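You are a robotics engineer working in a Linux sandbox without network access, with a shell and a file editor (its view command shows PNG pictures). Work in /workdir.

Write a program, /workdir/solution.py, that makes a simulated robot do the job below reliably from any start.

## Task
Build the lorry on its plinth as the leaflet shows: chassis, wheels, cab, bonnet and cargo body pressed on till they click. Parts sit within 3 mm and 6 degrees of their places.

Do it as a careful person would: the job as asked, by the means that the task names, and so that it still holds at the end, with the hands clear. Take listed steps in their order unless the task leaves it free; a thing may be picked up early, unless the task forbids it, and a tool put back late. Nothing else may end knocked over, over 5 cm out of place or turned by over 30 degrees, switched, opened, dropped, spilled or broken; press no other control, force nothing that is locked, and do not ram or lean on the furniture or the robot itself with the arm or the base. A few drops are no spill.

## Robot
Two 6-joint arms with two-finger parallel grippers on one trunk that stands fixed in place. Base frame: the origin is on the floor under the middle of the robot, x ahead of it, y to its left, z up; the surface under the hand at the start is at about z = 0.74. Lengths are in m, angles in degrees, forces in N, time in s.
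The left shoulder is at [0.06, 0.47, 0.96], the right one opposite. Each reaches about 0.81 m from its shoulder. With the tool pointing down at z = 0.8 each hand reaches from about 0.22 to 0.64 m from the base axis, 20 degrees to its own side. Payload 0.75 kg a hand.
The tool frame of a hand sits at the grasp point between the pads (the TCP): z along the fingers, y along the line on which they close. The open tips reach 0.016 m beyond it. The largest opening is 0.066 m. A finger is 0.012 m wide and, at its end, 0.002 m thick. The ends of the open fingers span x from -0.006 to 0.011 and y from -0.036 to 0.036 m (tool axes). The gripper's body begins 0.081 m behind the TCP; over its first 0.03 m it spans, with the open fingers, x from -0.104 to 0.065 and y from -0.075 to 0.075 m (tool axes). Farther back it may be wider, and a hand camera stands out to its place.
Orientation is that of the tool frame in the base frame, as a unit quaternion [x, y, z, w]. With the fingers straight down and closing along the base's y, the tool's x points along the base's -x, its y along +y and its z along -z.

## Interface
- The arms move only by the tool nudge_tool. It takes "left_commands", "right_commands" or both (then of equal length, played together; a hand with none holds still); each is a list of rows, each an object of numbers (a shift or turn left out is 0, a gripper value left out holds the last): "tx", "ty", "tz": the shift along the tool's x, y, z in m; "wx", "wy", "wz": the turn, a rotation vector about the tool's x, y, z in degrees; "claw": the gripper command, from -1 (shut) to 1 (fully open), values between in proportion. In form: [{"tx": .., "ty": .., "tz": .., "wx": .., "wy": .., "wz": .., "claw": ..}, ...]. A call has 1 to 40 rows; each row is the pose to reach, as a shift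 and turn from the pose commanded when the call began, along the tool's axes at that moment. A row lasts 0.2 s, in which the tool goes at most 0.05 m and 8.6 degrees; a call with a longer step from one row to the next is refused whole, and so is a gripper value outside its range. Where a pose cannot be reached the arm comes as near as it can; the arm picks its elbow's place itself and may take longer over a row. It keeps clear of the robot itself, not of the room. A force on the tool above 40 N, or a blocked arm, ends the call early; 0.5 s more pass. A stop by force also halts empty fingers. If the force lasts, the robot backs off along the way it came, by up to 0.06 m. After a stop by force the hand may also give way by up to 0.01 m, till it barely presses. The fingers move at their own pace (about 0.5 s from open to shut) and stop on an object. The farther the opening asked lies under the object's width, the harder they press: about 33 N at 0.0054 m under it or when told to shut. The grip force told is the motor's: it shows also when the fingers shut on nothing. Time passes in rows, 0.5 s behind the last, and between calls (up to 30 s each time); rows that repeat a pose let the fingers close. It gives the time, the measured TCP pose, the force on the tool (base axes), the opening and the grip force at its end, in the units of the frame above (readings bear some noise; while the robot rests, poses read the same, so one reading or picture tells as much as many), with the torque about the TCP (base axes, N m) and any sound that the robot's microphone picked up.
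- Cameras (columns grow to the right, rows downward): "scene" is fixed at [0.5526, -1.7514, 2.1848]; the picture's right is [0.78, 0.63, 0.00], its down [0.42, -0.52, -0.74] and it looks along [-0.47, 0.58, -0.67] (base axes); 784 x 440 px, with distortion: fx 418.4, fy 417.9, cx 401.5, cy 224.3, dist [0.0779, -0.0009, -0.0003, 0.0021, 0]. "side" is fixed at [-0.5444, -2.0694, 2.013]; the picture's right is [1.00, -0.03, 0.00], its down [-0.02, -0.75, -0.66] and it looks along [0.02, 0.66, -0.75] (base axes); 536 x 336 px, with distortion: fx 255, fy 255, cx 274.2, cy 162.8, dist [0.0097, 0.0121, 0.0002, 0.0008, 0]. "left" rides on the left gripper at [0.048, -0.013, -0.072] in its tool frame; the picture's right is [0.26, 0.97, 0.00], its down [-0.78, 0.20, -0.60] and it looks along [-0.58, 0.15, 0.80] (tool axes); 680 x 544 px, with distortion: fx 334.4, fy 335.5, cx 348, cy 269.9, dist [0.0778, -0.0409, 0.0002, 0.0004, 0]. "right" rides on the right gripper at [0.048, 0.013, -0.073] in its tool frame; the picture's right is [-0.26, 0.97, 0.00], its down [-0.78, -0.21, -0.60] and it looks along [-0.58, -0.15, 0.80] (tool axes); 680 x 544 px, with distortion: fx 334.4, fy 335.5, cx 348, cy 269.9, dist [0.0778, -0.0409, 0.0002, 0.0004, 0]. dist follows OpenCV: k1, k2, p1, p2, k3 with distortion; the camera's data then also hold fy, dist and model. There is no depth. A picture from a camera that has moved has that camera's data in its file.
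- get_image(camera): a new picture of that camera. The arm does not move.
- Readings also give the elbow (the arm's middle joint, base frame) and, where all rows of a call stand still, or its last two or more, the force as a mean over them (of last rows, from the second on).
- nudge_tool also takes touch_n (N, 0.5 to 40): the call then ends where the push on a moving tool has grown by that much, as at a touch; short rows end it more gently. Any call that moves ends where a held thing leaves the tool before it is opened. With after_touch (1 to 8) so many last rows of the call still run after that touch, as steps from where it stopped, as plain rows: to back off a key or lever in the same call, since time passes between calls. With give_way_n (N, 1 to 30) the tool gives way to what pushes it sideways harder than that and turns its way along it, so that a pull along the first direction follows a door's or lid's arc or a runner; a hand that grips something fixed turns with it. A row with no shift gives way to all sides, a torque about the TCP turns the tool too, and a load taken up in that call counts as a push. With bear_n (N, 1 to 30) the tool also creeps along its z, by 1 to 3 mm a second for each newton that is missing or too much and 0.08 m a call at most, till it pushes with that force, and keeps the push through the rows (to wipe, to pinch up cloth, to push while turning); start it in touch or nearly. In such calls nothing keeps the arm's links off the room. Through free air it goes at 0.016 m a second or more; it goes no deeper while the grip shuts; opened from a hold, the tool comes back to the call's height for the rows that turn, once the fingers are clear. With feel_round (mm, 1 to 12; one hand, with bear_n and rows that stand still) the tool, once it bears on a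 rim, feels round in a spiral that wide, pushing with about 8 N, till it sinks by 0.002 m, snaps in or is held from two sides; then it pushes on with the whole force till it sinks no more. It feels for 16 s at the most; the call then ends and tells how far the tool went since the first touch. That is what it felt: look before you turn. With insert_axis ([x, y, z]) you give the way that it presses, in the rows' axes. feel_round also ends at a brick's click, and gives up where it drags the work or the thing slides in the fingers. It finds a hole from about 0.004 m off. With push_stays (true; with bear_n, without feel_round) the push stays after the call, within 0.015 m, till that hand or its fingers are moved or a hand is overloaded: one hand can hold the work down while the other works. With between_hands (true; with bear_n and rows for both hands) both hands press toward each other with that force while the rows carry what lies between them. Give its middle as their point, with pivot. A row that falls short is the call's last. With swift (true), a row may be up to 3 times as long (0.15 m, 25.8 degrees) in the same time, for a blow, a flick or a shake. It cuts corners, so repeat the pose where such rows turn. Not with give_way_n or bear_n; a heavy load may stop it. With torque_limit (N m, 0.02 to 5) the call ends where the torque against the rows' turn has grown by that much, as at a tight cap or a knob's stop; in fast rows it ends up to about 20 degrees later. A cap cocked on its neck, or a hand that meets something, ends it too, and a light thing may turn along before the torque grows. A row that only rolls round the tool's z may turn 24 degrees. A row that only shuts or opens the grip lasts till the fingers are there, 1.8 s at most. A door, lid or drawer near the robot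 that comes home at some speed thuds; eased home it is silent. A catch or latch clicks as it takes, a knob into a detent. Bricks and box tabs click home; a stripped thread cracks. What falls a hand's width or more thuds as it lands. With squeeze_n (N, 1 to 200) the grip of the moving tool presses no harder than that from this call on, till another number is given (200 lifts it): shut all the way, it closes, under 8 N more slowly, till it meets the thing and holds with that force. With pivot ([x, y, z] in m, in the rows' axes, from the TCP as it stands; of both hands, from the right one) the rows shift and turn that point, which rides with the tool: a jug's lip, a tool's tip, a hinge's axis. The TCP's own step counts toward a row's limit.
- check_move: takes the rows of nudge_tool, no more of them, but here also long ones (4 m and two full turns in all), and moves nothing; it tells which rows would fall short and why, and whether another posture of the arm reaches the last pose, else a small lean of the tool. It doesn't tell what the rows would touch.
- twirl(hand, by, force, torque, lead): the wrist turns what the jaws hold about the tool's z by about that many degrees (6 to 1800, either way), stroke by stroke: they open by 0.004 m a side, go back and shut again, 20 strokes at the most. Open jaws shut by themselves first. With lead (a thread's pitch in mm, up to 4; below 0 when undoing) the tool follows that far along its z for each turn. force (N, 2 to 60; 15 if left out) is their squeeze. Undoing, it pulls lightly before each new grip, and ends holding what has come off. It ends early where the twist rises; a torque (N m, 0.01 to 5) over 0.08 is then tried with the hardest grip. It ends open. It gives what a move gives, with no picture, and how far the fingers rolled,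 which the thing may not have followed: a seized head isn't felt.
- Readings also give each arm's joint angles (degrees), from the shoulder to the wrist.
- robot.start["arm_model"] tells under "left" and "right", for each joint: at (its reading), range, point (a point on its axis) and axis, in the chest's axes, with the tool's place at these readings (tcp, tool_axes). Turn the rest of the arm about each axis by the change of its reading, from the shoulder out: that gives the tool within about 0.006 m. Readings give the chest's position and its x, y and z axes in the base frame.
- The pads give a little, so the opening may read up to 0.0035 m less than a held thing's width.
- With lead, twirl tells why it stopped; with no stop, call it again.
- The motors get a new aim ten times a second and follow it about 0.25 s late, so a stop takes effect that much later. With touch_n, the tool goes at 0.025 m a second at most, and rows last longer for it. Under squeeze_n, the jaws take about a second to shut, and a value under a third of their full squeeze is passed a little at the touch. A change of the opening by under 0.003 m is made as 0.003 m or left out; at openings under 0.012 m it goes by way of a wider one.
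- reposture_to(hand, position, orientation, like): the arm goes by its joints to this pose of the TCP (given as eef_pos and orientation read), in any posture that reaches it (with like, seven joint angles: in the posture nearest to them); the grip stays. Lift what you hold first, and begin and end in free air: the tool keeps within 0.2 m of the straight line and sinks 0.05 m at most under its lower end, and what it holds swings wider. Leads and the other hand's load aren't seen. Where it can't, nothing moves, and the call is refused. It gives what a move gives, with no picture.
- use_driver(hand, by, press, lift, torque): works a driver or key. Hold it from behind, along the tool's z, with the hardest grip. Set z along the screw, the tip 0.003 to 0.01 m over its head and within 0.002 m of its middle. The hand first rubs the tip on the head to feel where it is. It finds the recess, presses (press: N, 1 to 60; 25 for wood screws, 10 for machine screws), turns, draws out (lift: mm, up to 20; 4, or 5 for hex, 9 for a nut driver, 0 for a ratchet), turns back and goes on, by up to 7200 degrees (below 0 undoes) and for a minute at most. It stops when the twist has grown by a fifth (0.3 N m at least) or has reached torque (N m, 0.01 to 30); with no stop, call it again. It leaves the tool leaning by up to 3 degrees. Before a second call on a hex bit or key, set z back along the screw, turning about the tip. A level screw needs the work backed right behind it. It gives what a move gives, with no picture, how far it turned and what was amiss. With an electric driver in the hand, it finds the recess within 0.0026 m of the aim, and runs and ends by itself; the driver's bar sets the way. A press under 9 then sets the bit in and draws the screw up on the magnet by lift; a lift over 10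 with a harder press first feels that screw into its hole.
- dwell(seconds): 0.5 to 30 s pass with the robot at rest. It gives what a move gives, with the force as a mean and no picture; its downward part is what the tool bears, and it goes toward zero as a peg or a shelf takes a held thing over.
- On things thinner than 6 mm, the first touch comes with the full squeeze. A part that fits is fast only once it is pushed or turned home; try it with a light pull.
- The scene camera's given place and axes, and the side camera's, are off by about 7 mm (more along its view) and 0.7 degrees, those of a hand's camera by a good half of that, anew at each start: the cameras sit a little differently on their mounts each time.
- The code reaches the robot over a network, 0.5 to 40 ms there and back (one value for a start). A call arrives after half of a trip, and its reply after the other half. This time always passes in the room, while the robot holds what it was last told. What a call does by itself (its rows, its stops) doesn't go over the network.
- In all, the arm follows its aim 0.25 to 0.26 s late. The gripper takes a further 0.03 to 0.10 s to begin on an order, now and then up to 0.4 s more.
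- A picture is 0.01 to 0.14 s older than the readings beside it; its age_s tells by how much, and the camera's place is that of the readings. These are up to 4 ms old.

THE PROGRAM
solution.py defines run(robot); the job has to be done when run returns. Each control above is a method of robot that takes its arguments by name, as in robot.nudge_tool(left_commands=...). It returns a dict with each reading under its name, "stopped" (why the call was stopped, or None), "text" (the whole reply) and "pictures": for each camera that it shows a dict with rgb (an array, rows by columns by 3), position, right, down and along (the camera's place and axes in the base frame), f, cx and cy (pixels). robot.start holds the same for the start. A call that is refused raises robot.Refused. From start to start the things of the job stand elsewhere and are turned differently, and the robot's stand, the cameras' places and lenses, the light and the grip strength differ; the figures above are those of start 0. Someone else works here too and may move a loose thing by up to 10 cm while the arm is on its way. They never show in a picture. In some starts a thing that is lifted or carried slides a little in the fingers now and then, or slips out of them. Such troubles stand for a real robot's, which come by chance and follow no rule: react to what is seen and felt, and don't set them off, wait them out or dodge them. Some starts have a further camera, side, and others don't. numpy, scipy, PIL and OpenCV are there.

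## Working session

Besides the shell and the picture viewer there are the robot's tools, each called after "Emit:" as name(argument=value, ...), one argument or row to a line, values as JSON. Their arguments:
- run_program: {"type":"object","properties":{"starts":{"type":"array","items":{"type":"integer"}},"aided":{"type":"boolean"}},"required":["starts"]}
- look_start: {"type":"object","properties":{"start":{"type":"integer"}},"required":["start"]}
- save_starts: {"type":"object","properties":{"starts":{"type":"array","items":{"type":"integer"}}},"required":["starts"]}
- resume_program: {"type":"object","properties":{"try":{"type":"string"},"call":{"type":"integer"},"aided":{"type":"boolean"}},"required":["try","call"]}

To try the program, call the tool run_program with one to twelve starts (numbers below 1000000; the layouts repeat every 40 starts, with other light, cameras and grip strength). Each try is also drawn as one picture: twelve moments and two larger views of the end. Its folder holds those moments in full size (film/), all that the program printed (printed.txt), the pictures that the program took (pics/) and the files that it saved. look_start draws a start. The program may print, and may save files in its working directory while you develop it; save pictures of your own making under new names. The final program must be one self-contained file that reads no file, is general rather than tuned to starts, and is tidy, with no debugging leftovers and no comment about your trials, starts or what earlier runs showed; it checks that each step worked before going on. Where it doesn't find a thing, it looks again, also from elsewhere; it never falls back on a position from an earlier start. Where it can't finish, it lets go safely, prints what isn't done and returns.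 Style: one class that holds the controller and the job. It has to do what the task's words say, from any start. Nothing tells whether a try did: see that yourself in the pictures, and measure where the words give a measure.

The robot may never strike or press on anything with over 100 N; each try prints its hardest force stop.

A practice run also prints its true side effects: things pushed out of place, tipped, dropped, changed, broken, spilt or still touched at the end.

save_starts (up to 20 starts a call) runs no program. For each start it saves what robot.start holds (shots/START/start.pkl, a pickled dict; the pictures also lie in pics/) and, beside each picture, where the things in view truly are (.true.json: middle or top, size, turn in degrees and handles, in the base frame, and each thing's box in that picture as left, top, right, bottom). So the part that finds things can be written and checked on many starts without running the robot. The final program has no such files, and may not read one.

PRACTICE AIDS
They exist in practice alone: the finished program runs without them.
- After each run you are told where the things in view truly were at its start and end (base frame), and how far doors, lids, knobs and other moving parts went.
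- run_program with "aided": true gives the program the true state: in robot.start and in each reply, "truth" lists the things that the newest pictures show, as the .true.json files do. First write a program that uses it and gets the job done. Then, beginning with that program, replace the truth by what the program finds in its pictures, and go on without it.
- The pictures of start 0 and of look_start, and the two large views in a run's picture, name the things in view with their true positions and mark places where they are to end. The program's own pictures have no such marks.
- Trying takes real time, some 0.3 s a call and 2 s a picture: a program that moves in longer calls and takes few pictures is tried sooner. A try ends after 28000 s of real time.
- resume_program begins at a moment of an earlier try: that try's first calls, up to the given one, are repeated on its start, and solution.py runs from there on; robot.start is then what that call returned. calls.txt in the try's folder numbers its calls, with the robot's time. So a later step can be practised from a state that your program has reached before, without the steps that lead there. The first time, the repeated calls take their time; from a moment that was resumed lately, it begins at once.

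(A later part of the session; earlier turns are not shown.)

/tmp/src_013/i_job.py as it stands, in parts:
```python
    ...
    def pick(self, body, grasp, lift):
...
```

View /tmp/sheet.png

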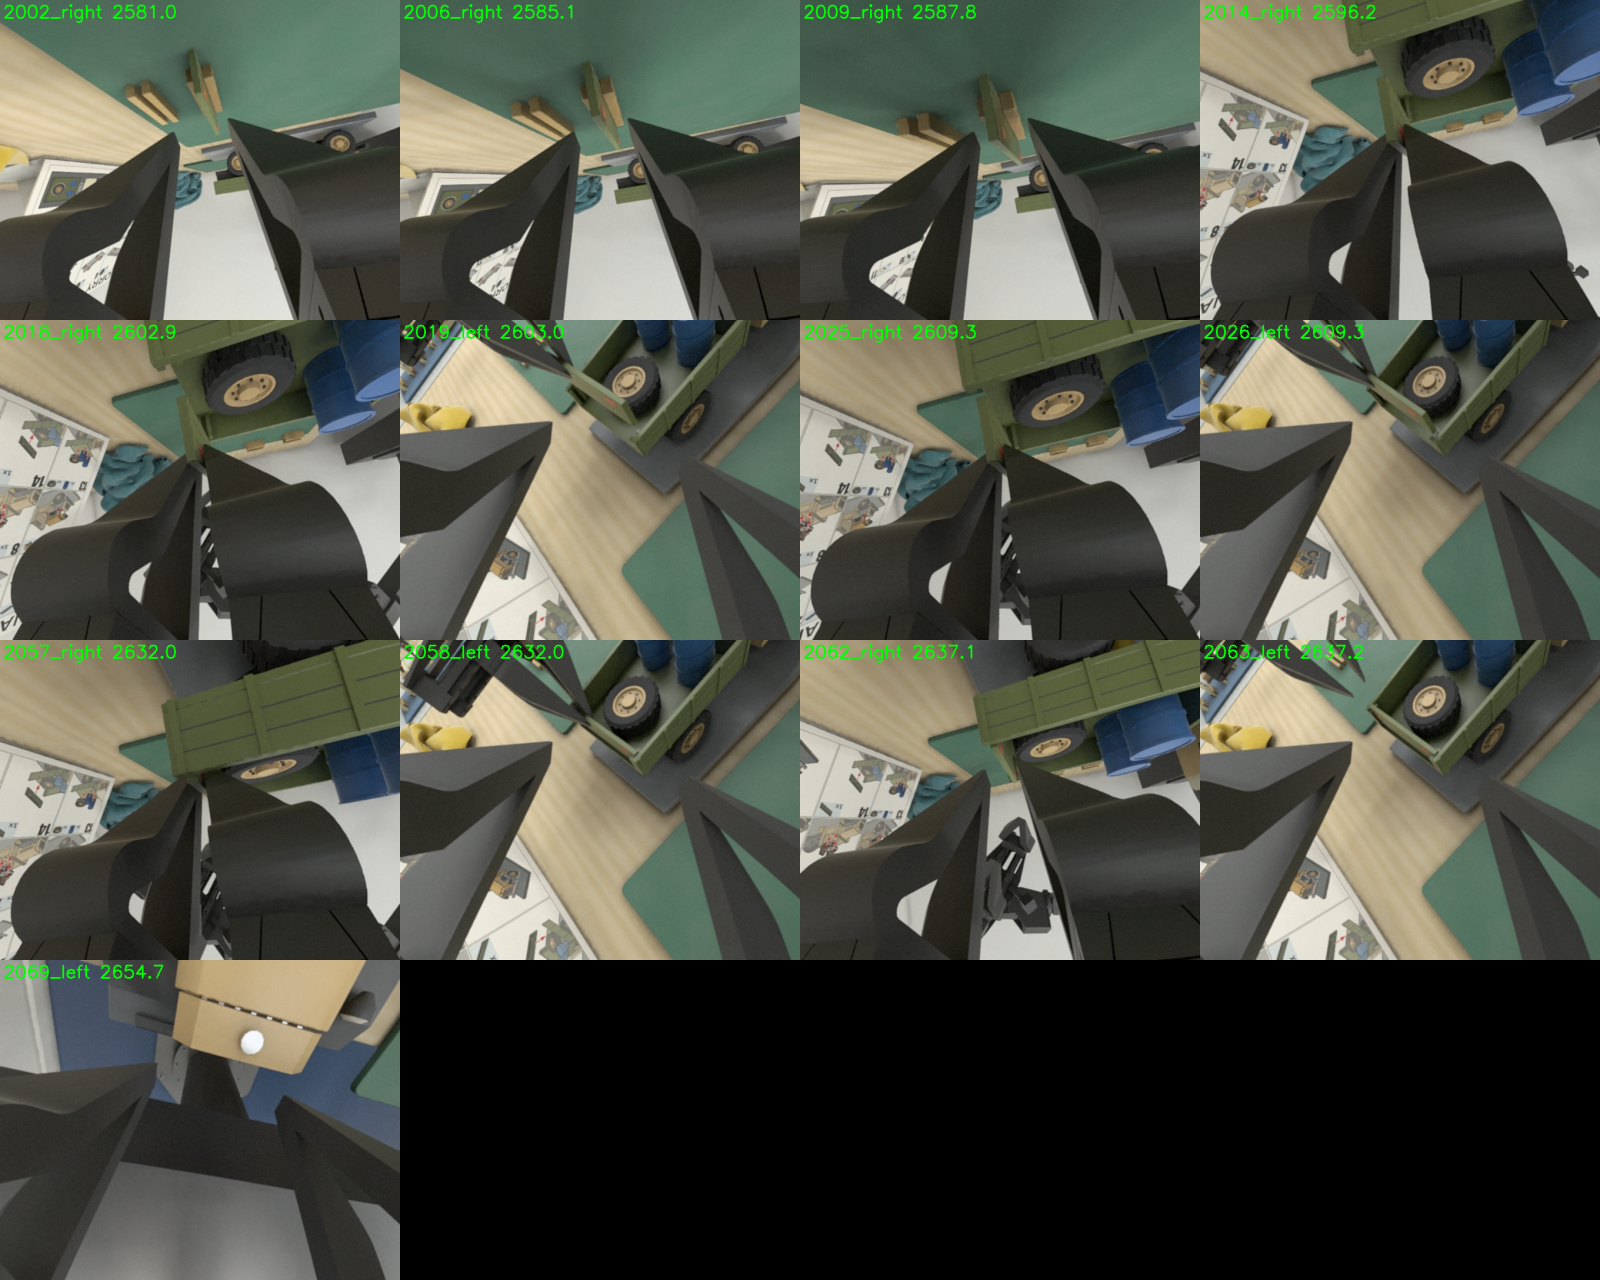

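Emit:
run_program(
  starts=[88,89,90,91,92,93,94,95],
)

```text
start 88: the program ran to its end; ended at 2813 s after 2264 calls; force stops 0; side effects: none; picture: runs/042_start88/film.png
truly, at the start (base frame, m): slate plinth middle [0.477, 0.054, 0.768], turned -90.0 degrees; lorry engine middle [0.312, 0.331, 0.765], turned 105.0 degrees; lorry radiator middle [0.332, 0.387, 0.77], turned -90.0 degrees; lorry seat middle [0.528, 0.465, 0.77], turned -7.0 degrees; lorry seat middle [0.464, 0.521, 0.753], turned -94.0 degrees; steering column middle [0.498, 0.291, 0.767], turned -10.0 degrees; lorry windscreen middle [0.59, -0.234, 0.767], turned -91.0 degrees; cab roof middle [0.569, -0.112, 0.756], turned -91.0 degrees; lorry fuel tank middle [0.582, 0.443, 0.763], turned -90.0 degrees; oil drum middle [0.488, -0.057, 0.769], turned -103.0 degrees; oil drum middle [0.478, -0.315, 0.769], turned 37.0 degrees; tailgate middle [0.548, -0.233, 0.761], turned -91.0 degrees; lorry chassis middle [0.458, 0.217, 0.764], turned -90.0 degrees; lorry cab middle [0.578, 0.335, 0.787], turned -90.0 degrees; lorry bonnet middle [0.427, 0.351, 0.773], turned -90.0 degrees; cargo body middle [0.363, -0.111, 0.772], turned -91.0 degrees
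truly, at the end (base frame, m): slate plinth middle [0.479, 0.076, 0.768], turned -90.0 degrees; lorry radiator middle [0.347, 0.075, 0.82], turned -90.0 degrees; lorry seat middle [0.46, 0.097, 0.829], turned -90.0 degrees; lorry windscreen middle [0.422, 0.076, 0.851], turned -90.0 degrees; cab roof middle [0.448, 0.076, 0.878], turned -90.0 degrees; lorry fuel tank middle [0.49, 0.076, 0.813], turned 90.0 degrees; oil drum middle [0.528, 0.098, 0.835], turned -88.0 degrees; oil drum middle [0.529, 0.055, 0.835], turned -159.0 degrees; tailgate middle [0.618, 0.077, 0.827], turned -90.0 degrees; lorry chassis middle [0.477, 0.076, 0.79], turned -90.0 degrees; lorry cab middle [0.448, 0.076, 0.838], turned -90.0 degrees; lorry bonnet middle [0.382, 0.075, 0.817], turned -89.0 degrees; cargo body middle [0.564, 0.077, 0.822], turned -90.0 degrees; lorry wheel middle [0.379, 0.116, 0.781], turned 0.0 degrees; lorry wheel middle [0.564, 0.118, 0.781], turned -180.0 degrees; lorry wheel middle [0.564, 0.035, 0.781], turned 0.0 degrees
Setback: the windscreen does not go down
Setback: the fingers missed the windscreen
The lorry is built.

start 89: the program ran to its end; ended at 2375 s after 1878 calls; force stops 0; side effects: none; picture: runs/042_start89/film.png
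truly, at the start (base frame, m): slate plinth middle [0.408, 0.093, 0.768], turned -92.0 degrees; lorry engine middle [0.288, 0.367, 0.765], turned -90.0 degrees; lorry radiator middle [0.378, 0.475, 0.77], turned 1.0 degrees; lorry seat middle [0.467, 0.502, 0.77], turned 12.0 degrees; lorry seat middle [0.29, 0.424, 0.77], turned 40.0 degrees; steering column middle [0.464, 0.343, 0.767], turned 72.0 degrees; lorry windscreen middle [0.55, -0.203, 0.767], turned -90.0 degrees; cab roof middle [0.528, -0.081, 0.756], turned -90.0 degrees; lorry fuel tank middle [0.532, 0.493, 0.763], turned -90.0 degrees; oil drum middle [0.436, -0.022, 0.769], turned -65.0 degrees; oil drum middle [0.508, -0.3, 0.769], turned -177.0 degrees; tailgate middle [0.508, -0.203, 0.761], turned -90.0 degrees; lorry chassis middle [0.408, 0.267, 0.764], turned -90.0 degrees; lorry cab middle [0.528, 0.385, 0.787], turned -90.0 degrees; lorry bonnet middle [0.377, 0.401, 0.773], turned -90.0 degrees; cargo body middle [0.289, -0.082, 0.772], turned 176.0 degrees
truly, at the end (base frame, m): slate plinth middle [0.402, 0.091, 0.768], turned -92.0 degrees; lorry radiator middle [0.27, 0.095, 0.82], turned -92.0 degrees; lorry seat middle [0.384, 0.113, 0.829], turned -92.0 degrees; lorry windscreen middle [0.345, 0.093, 0.851], turned -92.0 degrees; cab roof middle [0.371, 0.092, 0.878], turned -92.0 degrees; lorry fuel tank middle [0.413, 0.091, 0.813], turned 88.0 degrees; oil drum middle [0.453, 0.112, 0.835], turned -60.0 degrees; oil drum middle [0.451, 0.068, 0.835], turned 173.0 degrees; tailgate middle [0.541, 0.087, 0.827], turned -92.0 degrees; lorry chassis middle [0.4, 0.091, 0.79], turned -92.0 degrees; lorry cab middle [0.371, 0.092, 0.838], turned -92.0 degrees; lorry bonnet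 middle [0.305, 0.094, 0.817], turned -91.0 degrees; cargo body middle [0.487, 0.089, 0.822], turned -92.0 degrees; lorry wheel middle [0.304, 0.136, 0.781], turned -2.0 degrees; lorry wheel middle [0.489, 0.13, 0.781], turned 178.0 degrees; lorry wheel middle [0.301, 0.053, 0.781], turned -2.0 degrees
Setback: the drum is not where it was
The lorry is built.

start 90: the program ran to its end; ended at 1801 s after 565 calls; force stops 0; side effects: none; picture: runs/042_start90/film.png
truly, at the start (base frame, m): slate plinth middle [0.456, 0.108, 0.768], turned -91.0 degrees; lorry engine middle [0.313, 0.36, 0.765], turned 150.0 degrees; lorry radiator middle [0.43, 0.586, 0.746], turned -6.0 degrees; lorry seat middle [0.496, 0.47, 0.77], turned 6.0 degrees; lorry seat middle [0.33, 0.542, 0.77], turned 172.0 degrees; steering column middle [0.503, 0.405, 0.767], turned 95.0 degrees; lorry windscreen middle [0.596, -0.212, 0.767], turned -92.0 degrees; cab roof middle [0.578, -0.089, 0.756], turned -92.0 degrees; lorry fuel tank middle [0.604, 0.486, 0.763], turned 117.0 degrees; oil drum middle [0.484, -0.101, 0.769], turned -129.0 degrees; oil drum middle [0.515, -0.284, 0.769], turned -43.0 degrees; tailgate middle [0.554, -0.21, 0.761], turned -92.0 degrees; lorry chassis middle [0.458, 0.267, 0.764], turned -90.0 degrees; lorry cab middle [0.578, 0.385, 0.787], turned -90.0 degrees; lorry bonnet middle [0.427, 0.401, 0.773], turned -90.0 degrees; cargo body middle [0.338, -0.054, 0.772], turned -8.0 degrees
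truly, at the end (base frame, m): slate plinth middle [0.456, 0.108, 0.768], turned -91.0 degrees; lorry engine middle [0.313, 0.36, 0.765], turned 150.0 degrees; lorry radiator middle [0.43, 0.586, 0.746], turned -6.0 degrees; lorry seat middle [0.496, 0.47, 0.77], turned 6.0 degrees; lorry seat middle [0.33, 0.542, 0.77], turned 172.0 degrees; steering column middle [0.503, 0.405, 0.767], turned 95.0 degrees; lorry windscreen middle [0.596, -0.212, 0.767], turned -92.0 degrees; cab roof middle [0.578, -0.089, 0.756], turned -92.0 degrees; lorry fuel tank middle [0.604, 0.486, 0.763], turned 117.0 degrees; oil drum middle [0.484, -0.101, 0.769], turned -129.0 degrees; oil drum middle [0.515, -0.284, 0.769], turned -43.0 degrees; tailgate middle [0.554, -0.21, 0.761], turned -92.0 degrees; lorry chassis middle [0.454, 0.107, 0.796], turned -91.0 degrees; lorry cab middle [0.578, 0.385, 0.787], turned -90.0 degrees; lorry bonnet middle [0.427, 0.401, 0.773], turned -90.0 degrees; cargo body middle [0.338, -0.054, 0.772], turned -8.0 degrees
Setback: stopped in row 13 (left hand): the held thing left the tool; the commanded pose is now the measured one
Setback: the chassis is nowhere to be seen
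Setback: the chassis is nowhere to be seen
Setback: the chassis is nowhere to be seen
Setback: the chassis is nowhere to be seen
Setback: the chassis is nowhere to be seen
Setback: the chassis is nowhere to be seen
Setback: the chassis is nowhere to be seen
Not done: step 1 (chassis), step 2 (wheel), step 3 (wheel), step 4 (wheel), step 5 (wheel), step 6 (radiator), step 7 (engine), step 8 (cab), step 9 (bonnet), step 10 (steering), step 11 (seat), step 12 (seat), step 13 (windscreen), step 14 (roof), step 15 (tank), step 16 (cargo), step 17 (drum), step 18 (drum), step 19 (wheel), step 20 (tailgate)

start 91: the program ran to its end; ended at 3194 s after 2304 calls; force stops 0; side effects: none; picture: runs/042_start91/film.png
truly, at the start (base frame, m): slate plinth middle [0.555, 0.055, 0.768], turned -92.0 degrees; lorry engine middle [0.438, 0.317, 0.765], turned -90.0 degrees; lorry radiator middle [0.457, 0.413, 0.77], turned 175.0 degrees; lorry seat middle [0.447, 0.517, 0.753], turned -100.0 degrees; lorry seat middle [0.589, 0.505, 0.762], turned 176.0 degrees; steering column middle [0.59, 0.288, 0.767], turned 18.0 degrees; lorry windscreen middle [0.7, -0.253, 0.767], turned -90.0 degrees; cab roof middle [0.666, -0.113, 0.756], turned -104.0 degrees; lorry fuel tank middle [0.682, 0.443, 0.763], turned -90.0 degrees; oil drum middle [0.59, -0.111, 0.769], turned -90.0 degrees; oil drum middle [0.554, -0.199, 0.769], turned 127.0 degrees; tailgate middle [0.658, -0.253, 0.761], turned -90.0 degrees; lorry chassis middle [0.558, 0.217, 0.764], turned -90.0 degrees; lorry cab middle [0.678, 0.335, 0.787], turned -90.0 degrees; lorry bonnet middle [0.527, 0.351, 0.773], turned -90.0 degrees; cargo body middle [0.43, -0.128, 0.772], turned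 101.0 degrees
truly, at the end (base frame, m): slate plinth middle [0.552, 0.079, 0.768], turned -92.0 degrees; lorry radiator middle [0.42, 0.083, 0.82], turned 88.0 degrees; cab roof middle [0.52, 0.08, 0.878], turned -91.0 degrees; lorry fuel tank middle [0.562, 0.078, 0.813], turned 88.0 degrees; oil drum middle [0.602, 0.099, 0.835], turned 179.0 degrees; oil drum middle [0.6, 0.056, 0.835], turned 116.0 degrees; tailgate middle [0.69, 0.074, 0.827], turned -92.0 degrees; lorry chassis middle [0.55, 0.079, 0.79], turned -92.0 degrees; lorry cab middle [0.521, 0.08, 0.838], turned -91.0 degrees; lorry bonnet middle [0.455, 0.082, 0.817], turned -92.0 degrees; cargo body middle [0.636, 0.076, 0.822], turned -92.0 degrees; lorry wheel middle [0.656, 0.076, 0.823], turned -56.0 degrees; chassis parts board middle [0.56, 0.325, 0.753], turned -90.0 degrees; body parts board middle [0.556, -0.228, 0.753], turned -90.0 degrees
Setback: the chassis is not where it was
Setback: the seat has caught on something
The lorry is built.

start 92: the program ran to its end; ended at 2526 s after 1893 calls; force stops 0; side effects: none; picture: runs/042_start92/film.png
truly, at the start (base frame, m): slate plinth middle [0.408, 0.1, 0.768], turned -88.0 degrees; lorry engine middle [0.288, 0.367, 0.765], turned -90.0 degrees; lorry radiator middle [0.261, 0.45, 0.77], turned 59.0 degrees; lorry seat middle [0.509, 0.568, 0.753], turned -85.0 degrees; lorry seat middle [0.456, 0.431, 0.77], turned -173.0 degrees; steering column middle [0.309, 0.431, 0.767], turned 143.0 degrees; lorry windscreen middle [0.55, -0.203, 0.767], turned -90.0 degrees; cab roof middle [0.528, -0.081, 0.756], turned -90.0 degrees; lorry fuel tank middle [0.568, 0.475, 0.763], turned 122.0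 degrees; oil drum middle [0.48, 0.015, 0.76], turned -6.0 degrees; oil drum middle [0.429, -0.183, 0.769], turned -7.0 degrees; tailgate middle [0.508, -0.203, 0.761], turned -90.0 degrees; lorry chassis middle [0.408, 0.267, 0.764], turned -90.0 degrees; lorry cab middle [0.528, 0.385, 0.787], turned -90.0 degrees; lorry bonnet middle [0.377, 0.401, 0.773], turned -90.0 degrees; cargo body middle [0.393, -0.067, 0.772], turned -93.0 degrees
truly, at the end (base frame, m): slate plinth middle [0.408, 0.1, 0.768], turned -88.0 degrees; lorry radiator middle [0.276, 0.096, 0.82], turned -88.0 degrees; lorry seat middle [0.389, 0.121, 0.829], turned -89.0 degrees; lorry windscreen middle [0.352, 0.099, 0.851], turned -89.0 degrees; cab roof middle [0.378, 0.1, 0.878], turned -88.0 degrees; lorry fuel tank middle [0.42, 0.1, 0.813], turned -89.0 degrees; oil drum middle [0.459, 0.08, 0.835], turned -32.0 degrees; oil drum middle [0.458, 0.124, 0.835], turned 84.0 degrees; tailgate middle [0.548, 0.104, 0.827], turned -89.0 degrees; lorry chassis middle [0.406, 0.1, 0.79], turned -88.0 degrees; lorry cab middle [0.377, 0.099, 0.838], turned -88.0 degrees; lorry bonnet middle [0.312, 0.098, 0.817], turned -88.0 degrees; cargo body middle [0.493, 0.103, 0.822], turned -89.0 degrees; lorry wheel middle [0.307, 0.139, 0.781], turned 2.0 degrees; lorry wheel middle [0.492, 0.144, 0.781], turned -178.0 degrees; lorry wheel middle [0.31, 0.056, 0.781], turned 2.0 degrees
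The lorry is built.

start 93: the program ran to its end; ended at 3451 s after 2775 calls; force stops 0; side effects: none; picture: runs/042_start93/film.png
truly, at the start (base frame, m): slate plinth middle [0.465, 0.045, 0.768], turned -90.0 degrees; lorry engine middle [0.338, 0.317, 0.765], turned -90.0 degrees; lorry radiator middle [0.353, 0.36, 0.77], turned 20.0 degrees; lorry seat middle [0.41, 0.531, 0.752], turned -1.0 degrees; lorry seat middle [0.508, 0.52, 0.752], turned -19.0 degrees; steering column middle [0.487, 0.321, 0.767], turned -177.0 degrees; lorry windscreen middle [0.592, -0.256, 0.767], turned -90.0 degrees; cab roof middle [0.57, -0.134, 0.756], turned -90.0 degrees; lorry fuel tank middle [0.616, 0.453, 0.763], turned 176.0 degrees; oil drum middle [0.511, -0.083, 0.769], turned -176.0 degrees; oil drum middle [0.526, -0.365, 0.769], turned -85.0 degrees; tailgate middle [0.55, -0.256, 0.761], turned -90.0 degrees; lorry chassis middle [0.458, 0.217, 0.764], turned -90.0 degrees; lorry cab middle [0.572, 0.328, 0.778], turned 16.0 degrees; lorry bonnet middle [0.427, 0.351, 0.773], turned -90.0 degrees; cargo body middle [0.393, -0.121, 0.772], turned -132.0 degrees
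truly, at the end (base frame, m): slate plinth middle [0.466, 0.075, 0.768], turned -90.0 degrees; lorry radiator middle [0.334, 0.075, 0.82], turned -90.0 degrees; lorry seat middle [0.446, 0.096, 0.829], turned -90.0 degrees; steering column middle [0.474, -0.57, 0.749], turned -35.0 degrees; lorry windscreen middle [0.409, 0.075, 0.851], turned -89.0 degrees; cab roof middle [0.434, 0.075, 0.878], turned -89.0 degrees; lorry fuel tank middle [0.476, 0.075, 0.813], turned -90.0 degrees; oil drum middle [0.515, 0.096, 0.835], turned -162.0 degrees; oil drum middle [0.515, 0.053, 0.835], turned 76.0 degrees; tailgate middle [0.605, 0.075, 0.827], turned -90.0 degrees; lorry chassis middle [0.464, 0.075, 0.79], turned -90.0 degrees; lorry cab middle [0.435, 0.075, 0.838], turned -89.0 degrees; lorry bonnet middle [0.369, 0.075, 0.817], turned -90.0 degrees; cargo body middle [0.551, 0.075, 0.822], turned -90.0 degrees; lorry wheel middle [0.366, 0.116, 0.781], turned 0.0 degrees; lorry wheel middle [0.551, 0.116, 0.781], turned 180.0 degrees
Setback: the seat does not go down
Setback: the seat sits badly in the fingers
Setback: the seat does not go down
Setback: the fingers cannot get at the roof
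The lorry is built.

start 94: the program ran to its end; ended at 2911 s after 2359 calls; force stops 0; side effects: none; picture: runs/042_start94/film.png
truly, at the start (base frame, m): slate plinth middle [0.459, 0.043, 0.768], turned -91.0 degrees; lorry engine middle [0.338, 0.317, 0.765], turned -90.0 degrees; lorry radiator middle [0.369, 0.489, 0.77], turned -11.0 degrees; lorry seat middle [0.433, 0.525, 0.753], turned -101.0 degrees; lorry seat middle [0.362, 0.388, 0.77], turned 85.0 degrees; steering column middle [0.5, 0.293, 0.767], turned -133.0 degrees; lorry windscreen middle [0.6, -0.253, 0.767], turned -90.0 degrees; cab roof middle [0.578, -0.131, 0.756], turned -90.0 degrees; lorry fuel tank middle [0.594, 0.455, 0.763], turned 23.0 degrees; oil drum middle [0.498, -0.045, 0.76], turned 136.0 degrees; oil drum middle [0.468, -0.282, 0.769], turned 77.0 degrees; tailgate middle [0.558, -0.253, 0.761], turned -90.0 degrees; lorry chassis middle [0.458, 0.217, 0.764], turned -90.0 degrees; lorry cab middle [0.578, 0.335, 0.787], turned -90.0 degrees; lorry bonnet middle [0.427, 0.351, 0.773], turned -90.0 degrees; cargo body middle [0.372, -0.133, 0.772], turned -90.0 degrees
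truly, at the end (base frame, m): slate plinth middle [0.46, 0.072, 0.768], turned -90.0 degrees; lorry radiator middle [0.328, 0.073, 0.82], turned -90.0 degrees; lorry seat middle [0.441, 0.093, 0.829], turned -91.0 degrees; steering column middle [0.418, 0.037, 0.827], turned 145.0 degrees; lorry windscreen middle [0.404, 0.073, 0.851], turned -90.0 degrees; cab roof middle [0.429, 0.073, 0.878], turned -90.0 degrees; lorry fuel tank middle [0.471, 0.072, 0.813], turned -90.0 degrees; oil drum middle [0.51, 0.05, 0.835], turned 94.0 degrees; oil drum middle [0.51, 0.094, 0.835], turned -128.0 degrees; tailgate middle [0.599, 0.072, 0.827], turned -90.0 degrees; lorry chassis middle [0.458, 0.072, 0.79], turned -90.0 degrees; lorry cab middle [0.429, 0.072, 0.838], turned -90.0 degrees; lorry bonnet middle [0.364, 0.072, 0.817], turned -90.0 degrees; cargo body middle [0.545, 0.072, 0.822], turned -90.0 degrees; lorry wheel middle [0.36, 0.114, 0.781], turned 0.0 degrees; lorry wheel middle [0.545, 0.113, 0.781], turned 180.0 degrees
Setback: the seat has caught on something
Setback: the seat sits badly in the fingers
The lorry is built.

start 95: the program ran to its end; ended at 2832 s after 1996 calls; force stops 0; side effects: none; picture: runs/042_start95/film.png
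truly, at the start (base frame, m): slate plinth middle [0.513, 0.04, 0.768], turned -85.0 degrees; lorry engine middle [0.389, 0.304, 0.765], turned -89.0 degrees; lorry radiator middle [0.375, 0.381, 0.77], turned 39.0 degrees; lorry seat middle [0.412, 0.513, 0.752], turned -19.0 degrees; lorry seat middle [0.586, 0.406, 0.77], turned -60.0 degrees; steering column middle [0.527, 0.32, 0.767], turned -93.0 degrees; lorry windscreen middle [0.638, -0.253, 0.767], turned -89.0 degrees; cab roof middle [0.614, -0.132, 0.756], turned -89.0 degrees; lorry fuel tank middle [0.63, 0.436, 0.763], turned -89.0 degrees; oil drum middle [0.5, -0.085, 0.769], turned 158.0 degrees; oil drum middle [0.611, -0.391, 0.769], turned 79.0 degrees; tailgate middle [0.596, -0.254, 0.761], turned -89.0 degrees; lorry chassis middle [0.512, 0.207, 0.764], turned -89.0 degrees; lorry cab middle [0.629, 0.328, 0.787], turned -89.0 degrees; lorry bonnet middle [0.462, 0.328, 0.773], turned -87.0 degrees; cargo body middle [0.408, -0.137, 0.772], turned -89.0 degrees
truly, at the end (base frame, m): slate plinth middle [0.511, 0.064, 0.768], turned -86.0 degrees; lorry engine middle [0.415, 0.057, 0.815], turned -86.0 degrees; lorry radiator middle [0.38, 0.054, 0.82], turned -86.0 degrees; lorry windscreen middle [0.455, 0.06, 0.851], turned -86.0 degrees; cab roof middle [0.48, 0.062, 0.878], turned -86.0 degrees; oil drum middle [0.559, 0.09, 0.835], turned 74.0 degrees; oil drum middle [0.563, 0.046, 0.835], turned -125.0 degrees; tailgate middle [0.65, 0.075, 0.827], turned -86.0 degrees; lorry chassis middle [0.509, 0.064, 0.79], turned -86.0 degrees; lorry cab middle [0.48, 0.062, 0.838], turned -86.0 degrees; lorry bonnet middle [0.415, 0.057, 0.817], turned -86.0 degrees; cargo body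 middle [0.596, 0.071, 0.822], turned -86.0 degrees; lorry wheel middle [0.408, 0.098, 0.781], turned 4.0 degrees; lorry wheel middle [0.593, 0.112, 0.781], turned -176.0 degrees; lorry wheel middle [0.415, 0.016, 0.781], turned -176.0 degrees; lorry wheel middle [0.599, 0.03, 0.781], turned 4.0 degrees
Setback: the cab has slipped in the fingers
Setback: the cargo has slipped in the fingers
The lorry is built.
```

```bash
cd /workdir && cat > /tmp/strip.py <<'EOF'
import cv2,glob,os,sys,numpy as np
d=sys.argv[1]; lo,hi,e=int(sys.argv[2]),int(sys.argv[3]),int(sys.argv[4])
files=sorted((p for p in glob.glob(f'/workdir/runs/{d}/pics/*.png') if '/000_' not in p),key=lambda p:int(os.path.basename(p).split('_')[0]))
files=[p for p in files if lo<=int(os.path.basename(p).split('_')[0])<=hi][::e]
ims=[]
for p in files:
    im=cv2.imread(p); im=(255*(im/255.)**0.75).astype(np.uint8); im=im[0:400,90:590].copy(); cv2.putText(im,os.path.basename(p)[:-4],(5,40),0,1.4,(0,255,0),3); ims.append(cv2.resize(im,(225,180),interpolation=cv2.INTER_AREA))
ims+=[ims[0]*0]*(-len(ims)%8)
cv2.imwrite('/tmp/strip.png',np.vstack([np.hstack(ims[k:k+8]) for k in range(0,len(ims),8)])); print(len(ims))
EOF
python3 /tmp/strip.py 042_start94 900 1800 4
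```

```text
24
```

View /tmp/strip.png

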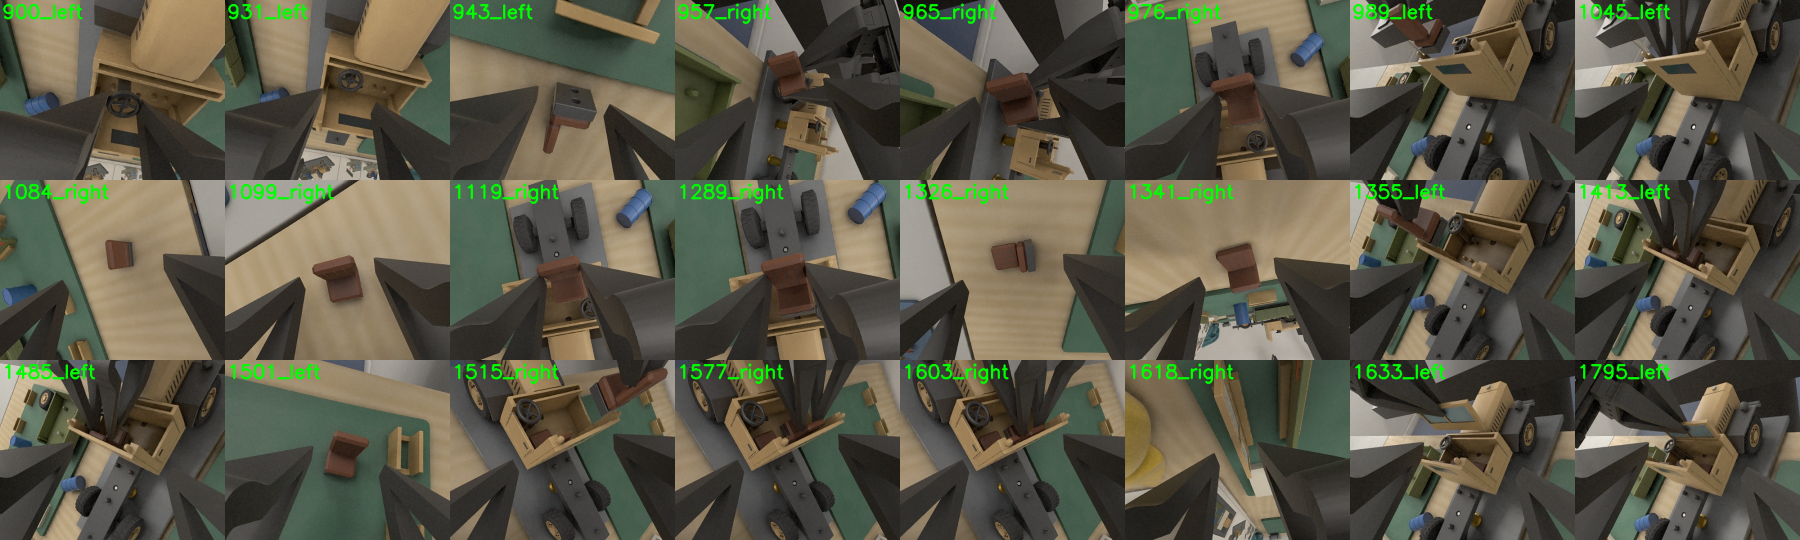

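```bash
cd /workdir && cat > /tmp/pick.py <<'EOF'
import cv2,glob,os,sys,numpy as np
d=sys.argv[1]; rs=[tuple(map(int,a.split('-'))) for a in sys.argv[2:]]
files=sorted((p for p in glob.glob(f'/workdir/runs/{d}/pics/*.png') if '/000_' not in p),key=lambda p:int(os.path.basename(p).split('_')[0]))
files=[p for p in files if any(r[0]<=int(os.path.basename(p).split('_')[0])<=r[-1] for r in rs)]
ims=[]
for p in files:
    im=cv2.imread(p); im=(255*(im/255.)**0.65).astype(np.uint8); im=im[0:440,120:580].copy(); cv2.putText(im,os.path.basename(p)[:-4],(5,25),0,0.8,(0,255,0),2); ims.append(im)
ims+=[ims[0]*0]*(-len(ims)%4)
cv2.imwrite('/tmp/pick.png',np.vstack([np.hstack(ims[k:k+4]) for k in range(0,len(ims),4)])); print(len(ims))
EOF
python3 /tmp/pick.py 042_start94 980-1075; sed -n 975,1085p runs/042_start94/calls.txt | awk '{print $1,$2,$4}' | grep -v nudge | tr '\n' ';'
```

```text
12
985 1329.8 dwell;986 1329.8 get_image;987 1329.8 get_image;991 1335.6 dwell;992 1335.6 get_image;993 1335.6 get_image;994 1338.2 dwell;1002 1357.3 dwell;1003 1357.3 get_image;1022 1373.6 dwell;1023 1373.7 get_image;1027 1382.4 dwell;1028 1382.4 get_image;1030 1391.9 dwell;1031 1392.0 get_image;1034 1407.7 dwell;1035 1407.7 get_image;1038 1417.2 dwell;1039 1417.2 get_image;1041 1420.0 dwell;1042 1420.0 get_image;1045 1423.6 dwell;1046 1423.6 get_image;1052 1436.4 dwell;1053 1436.4 get_image;1056 1442.8 dwell;1057 1442.8 get_image;1058 1442.9 get_image;1064 1451.0 dwell;1065 1451.0 get_image;1066 1451.1 get_image;
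```

View /tmp/pick.png

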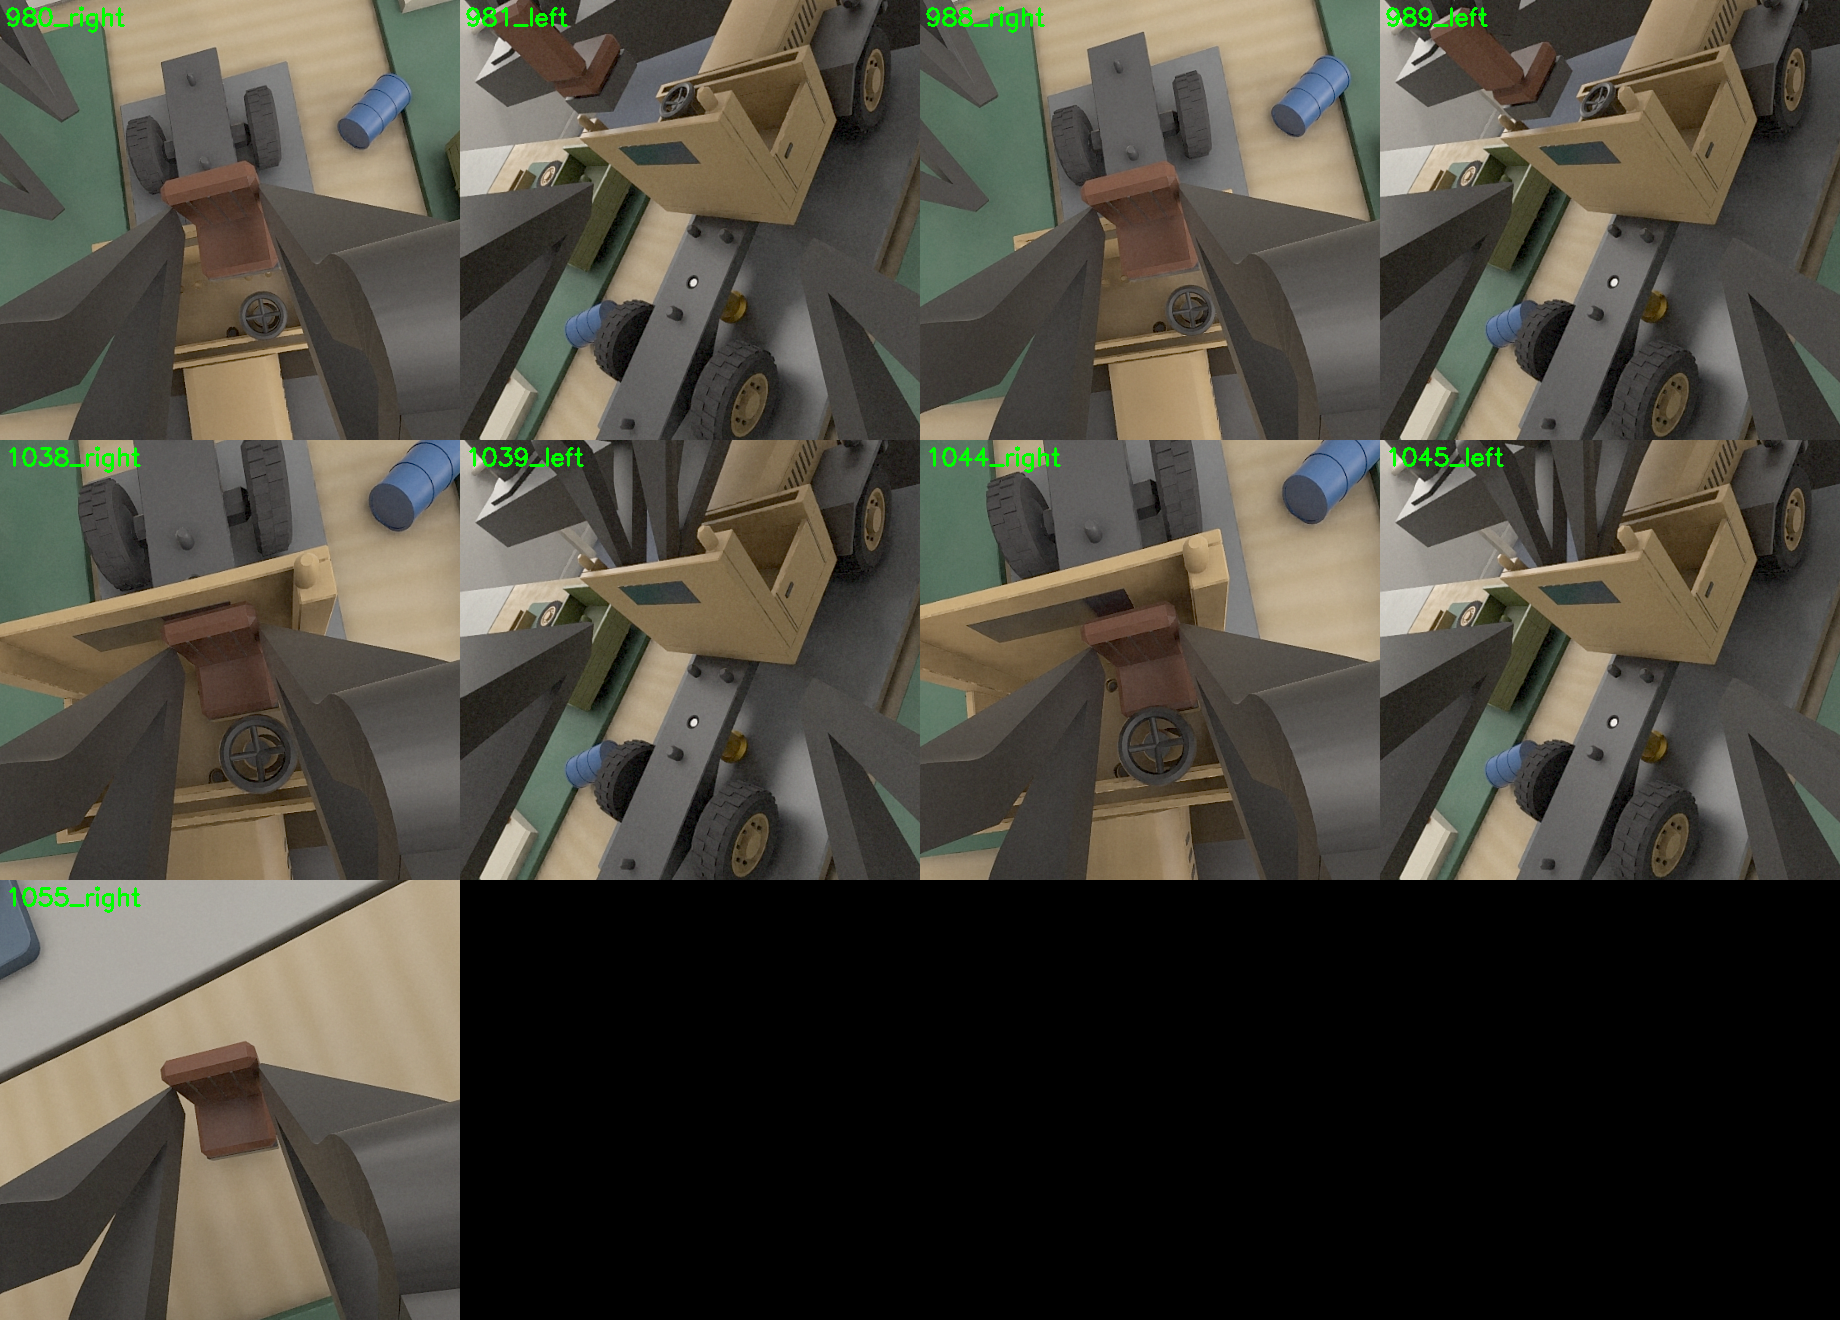

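```bash
cd /workdir && python3 /tmp/pick.py 042_start94 1105-1300 1345-1356
```

```text
16
```

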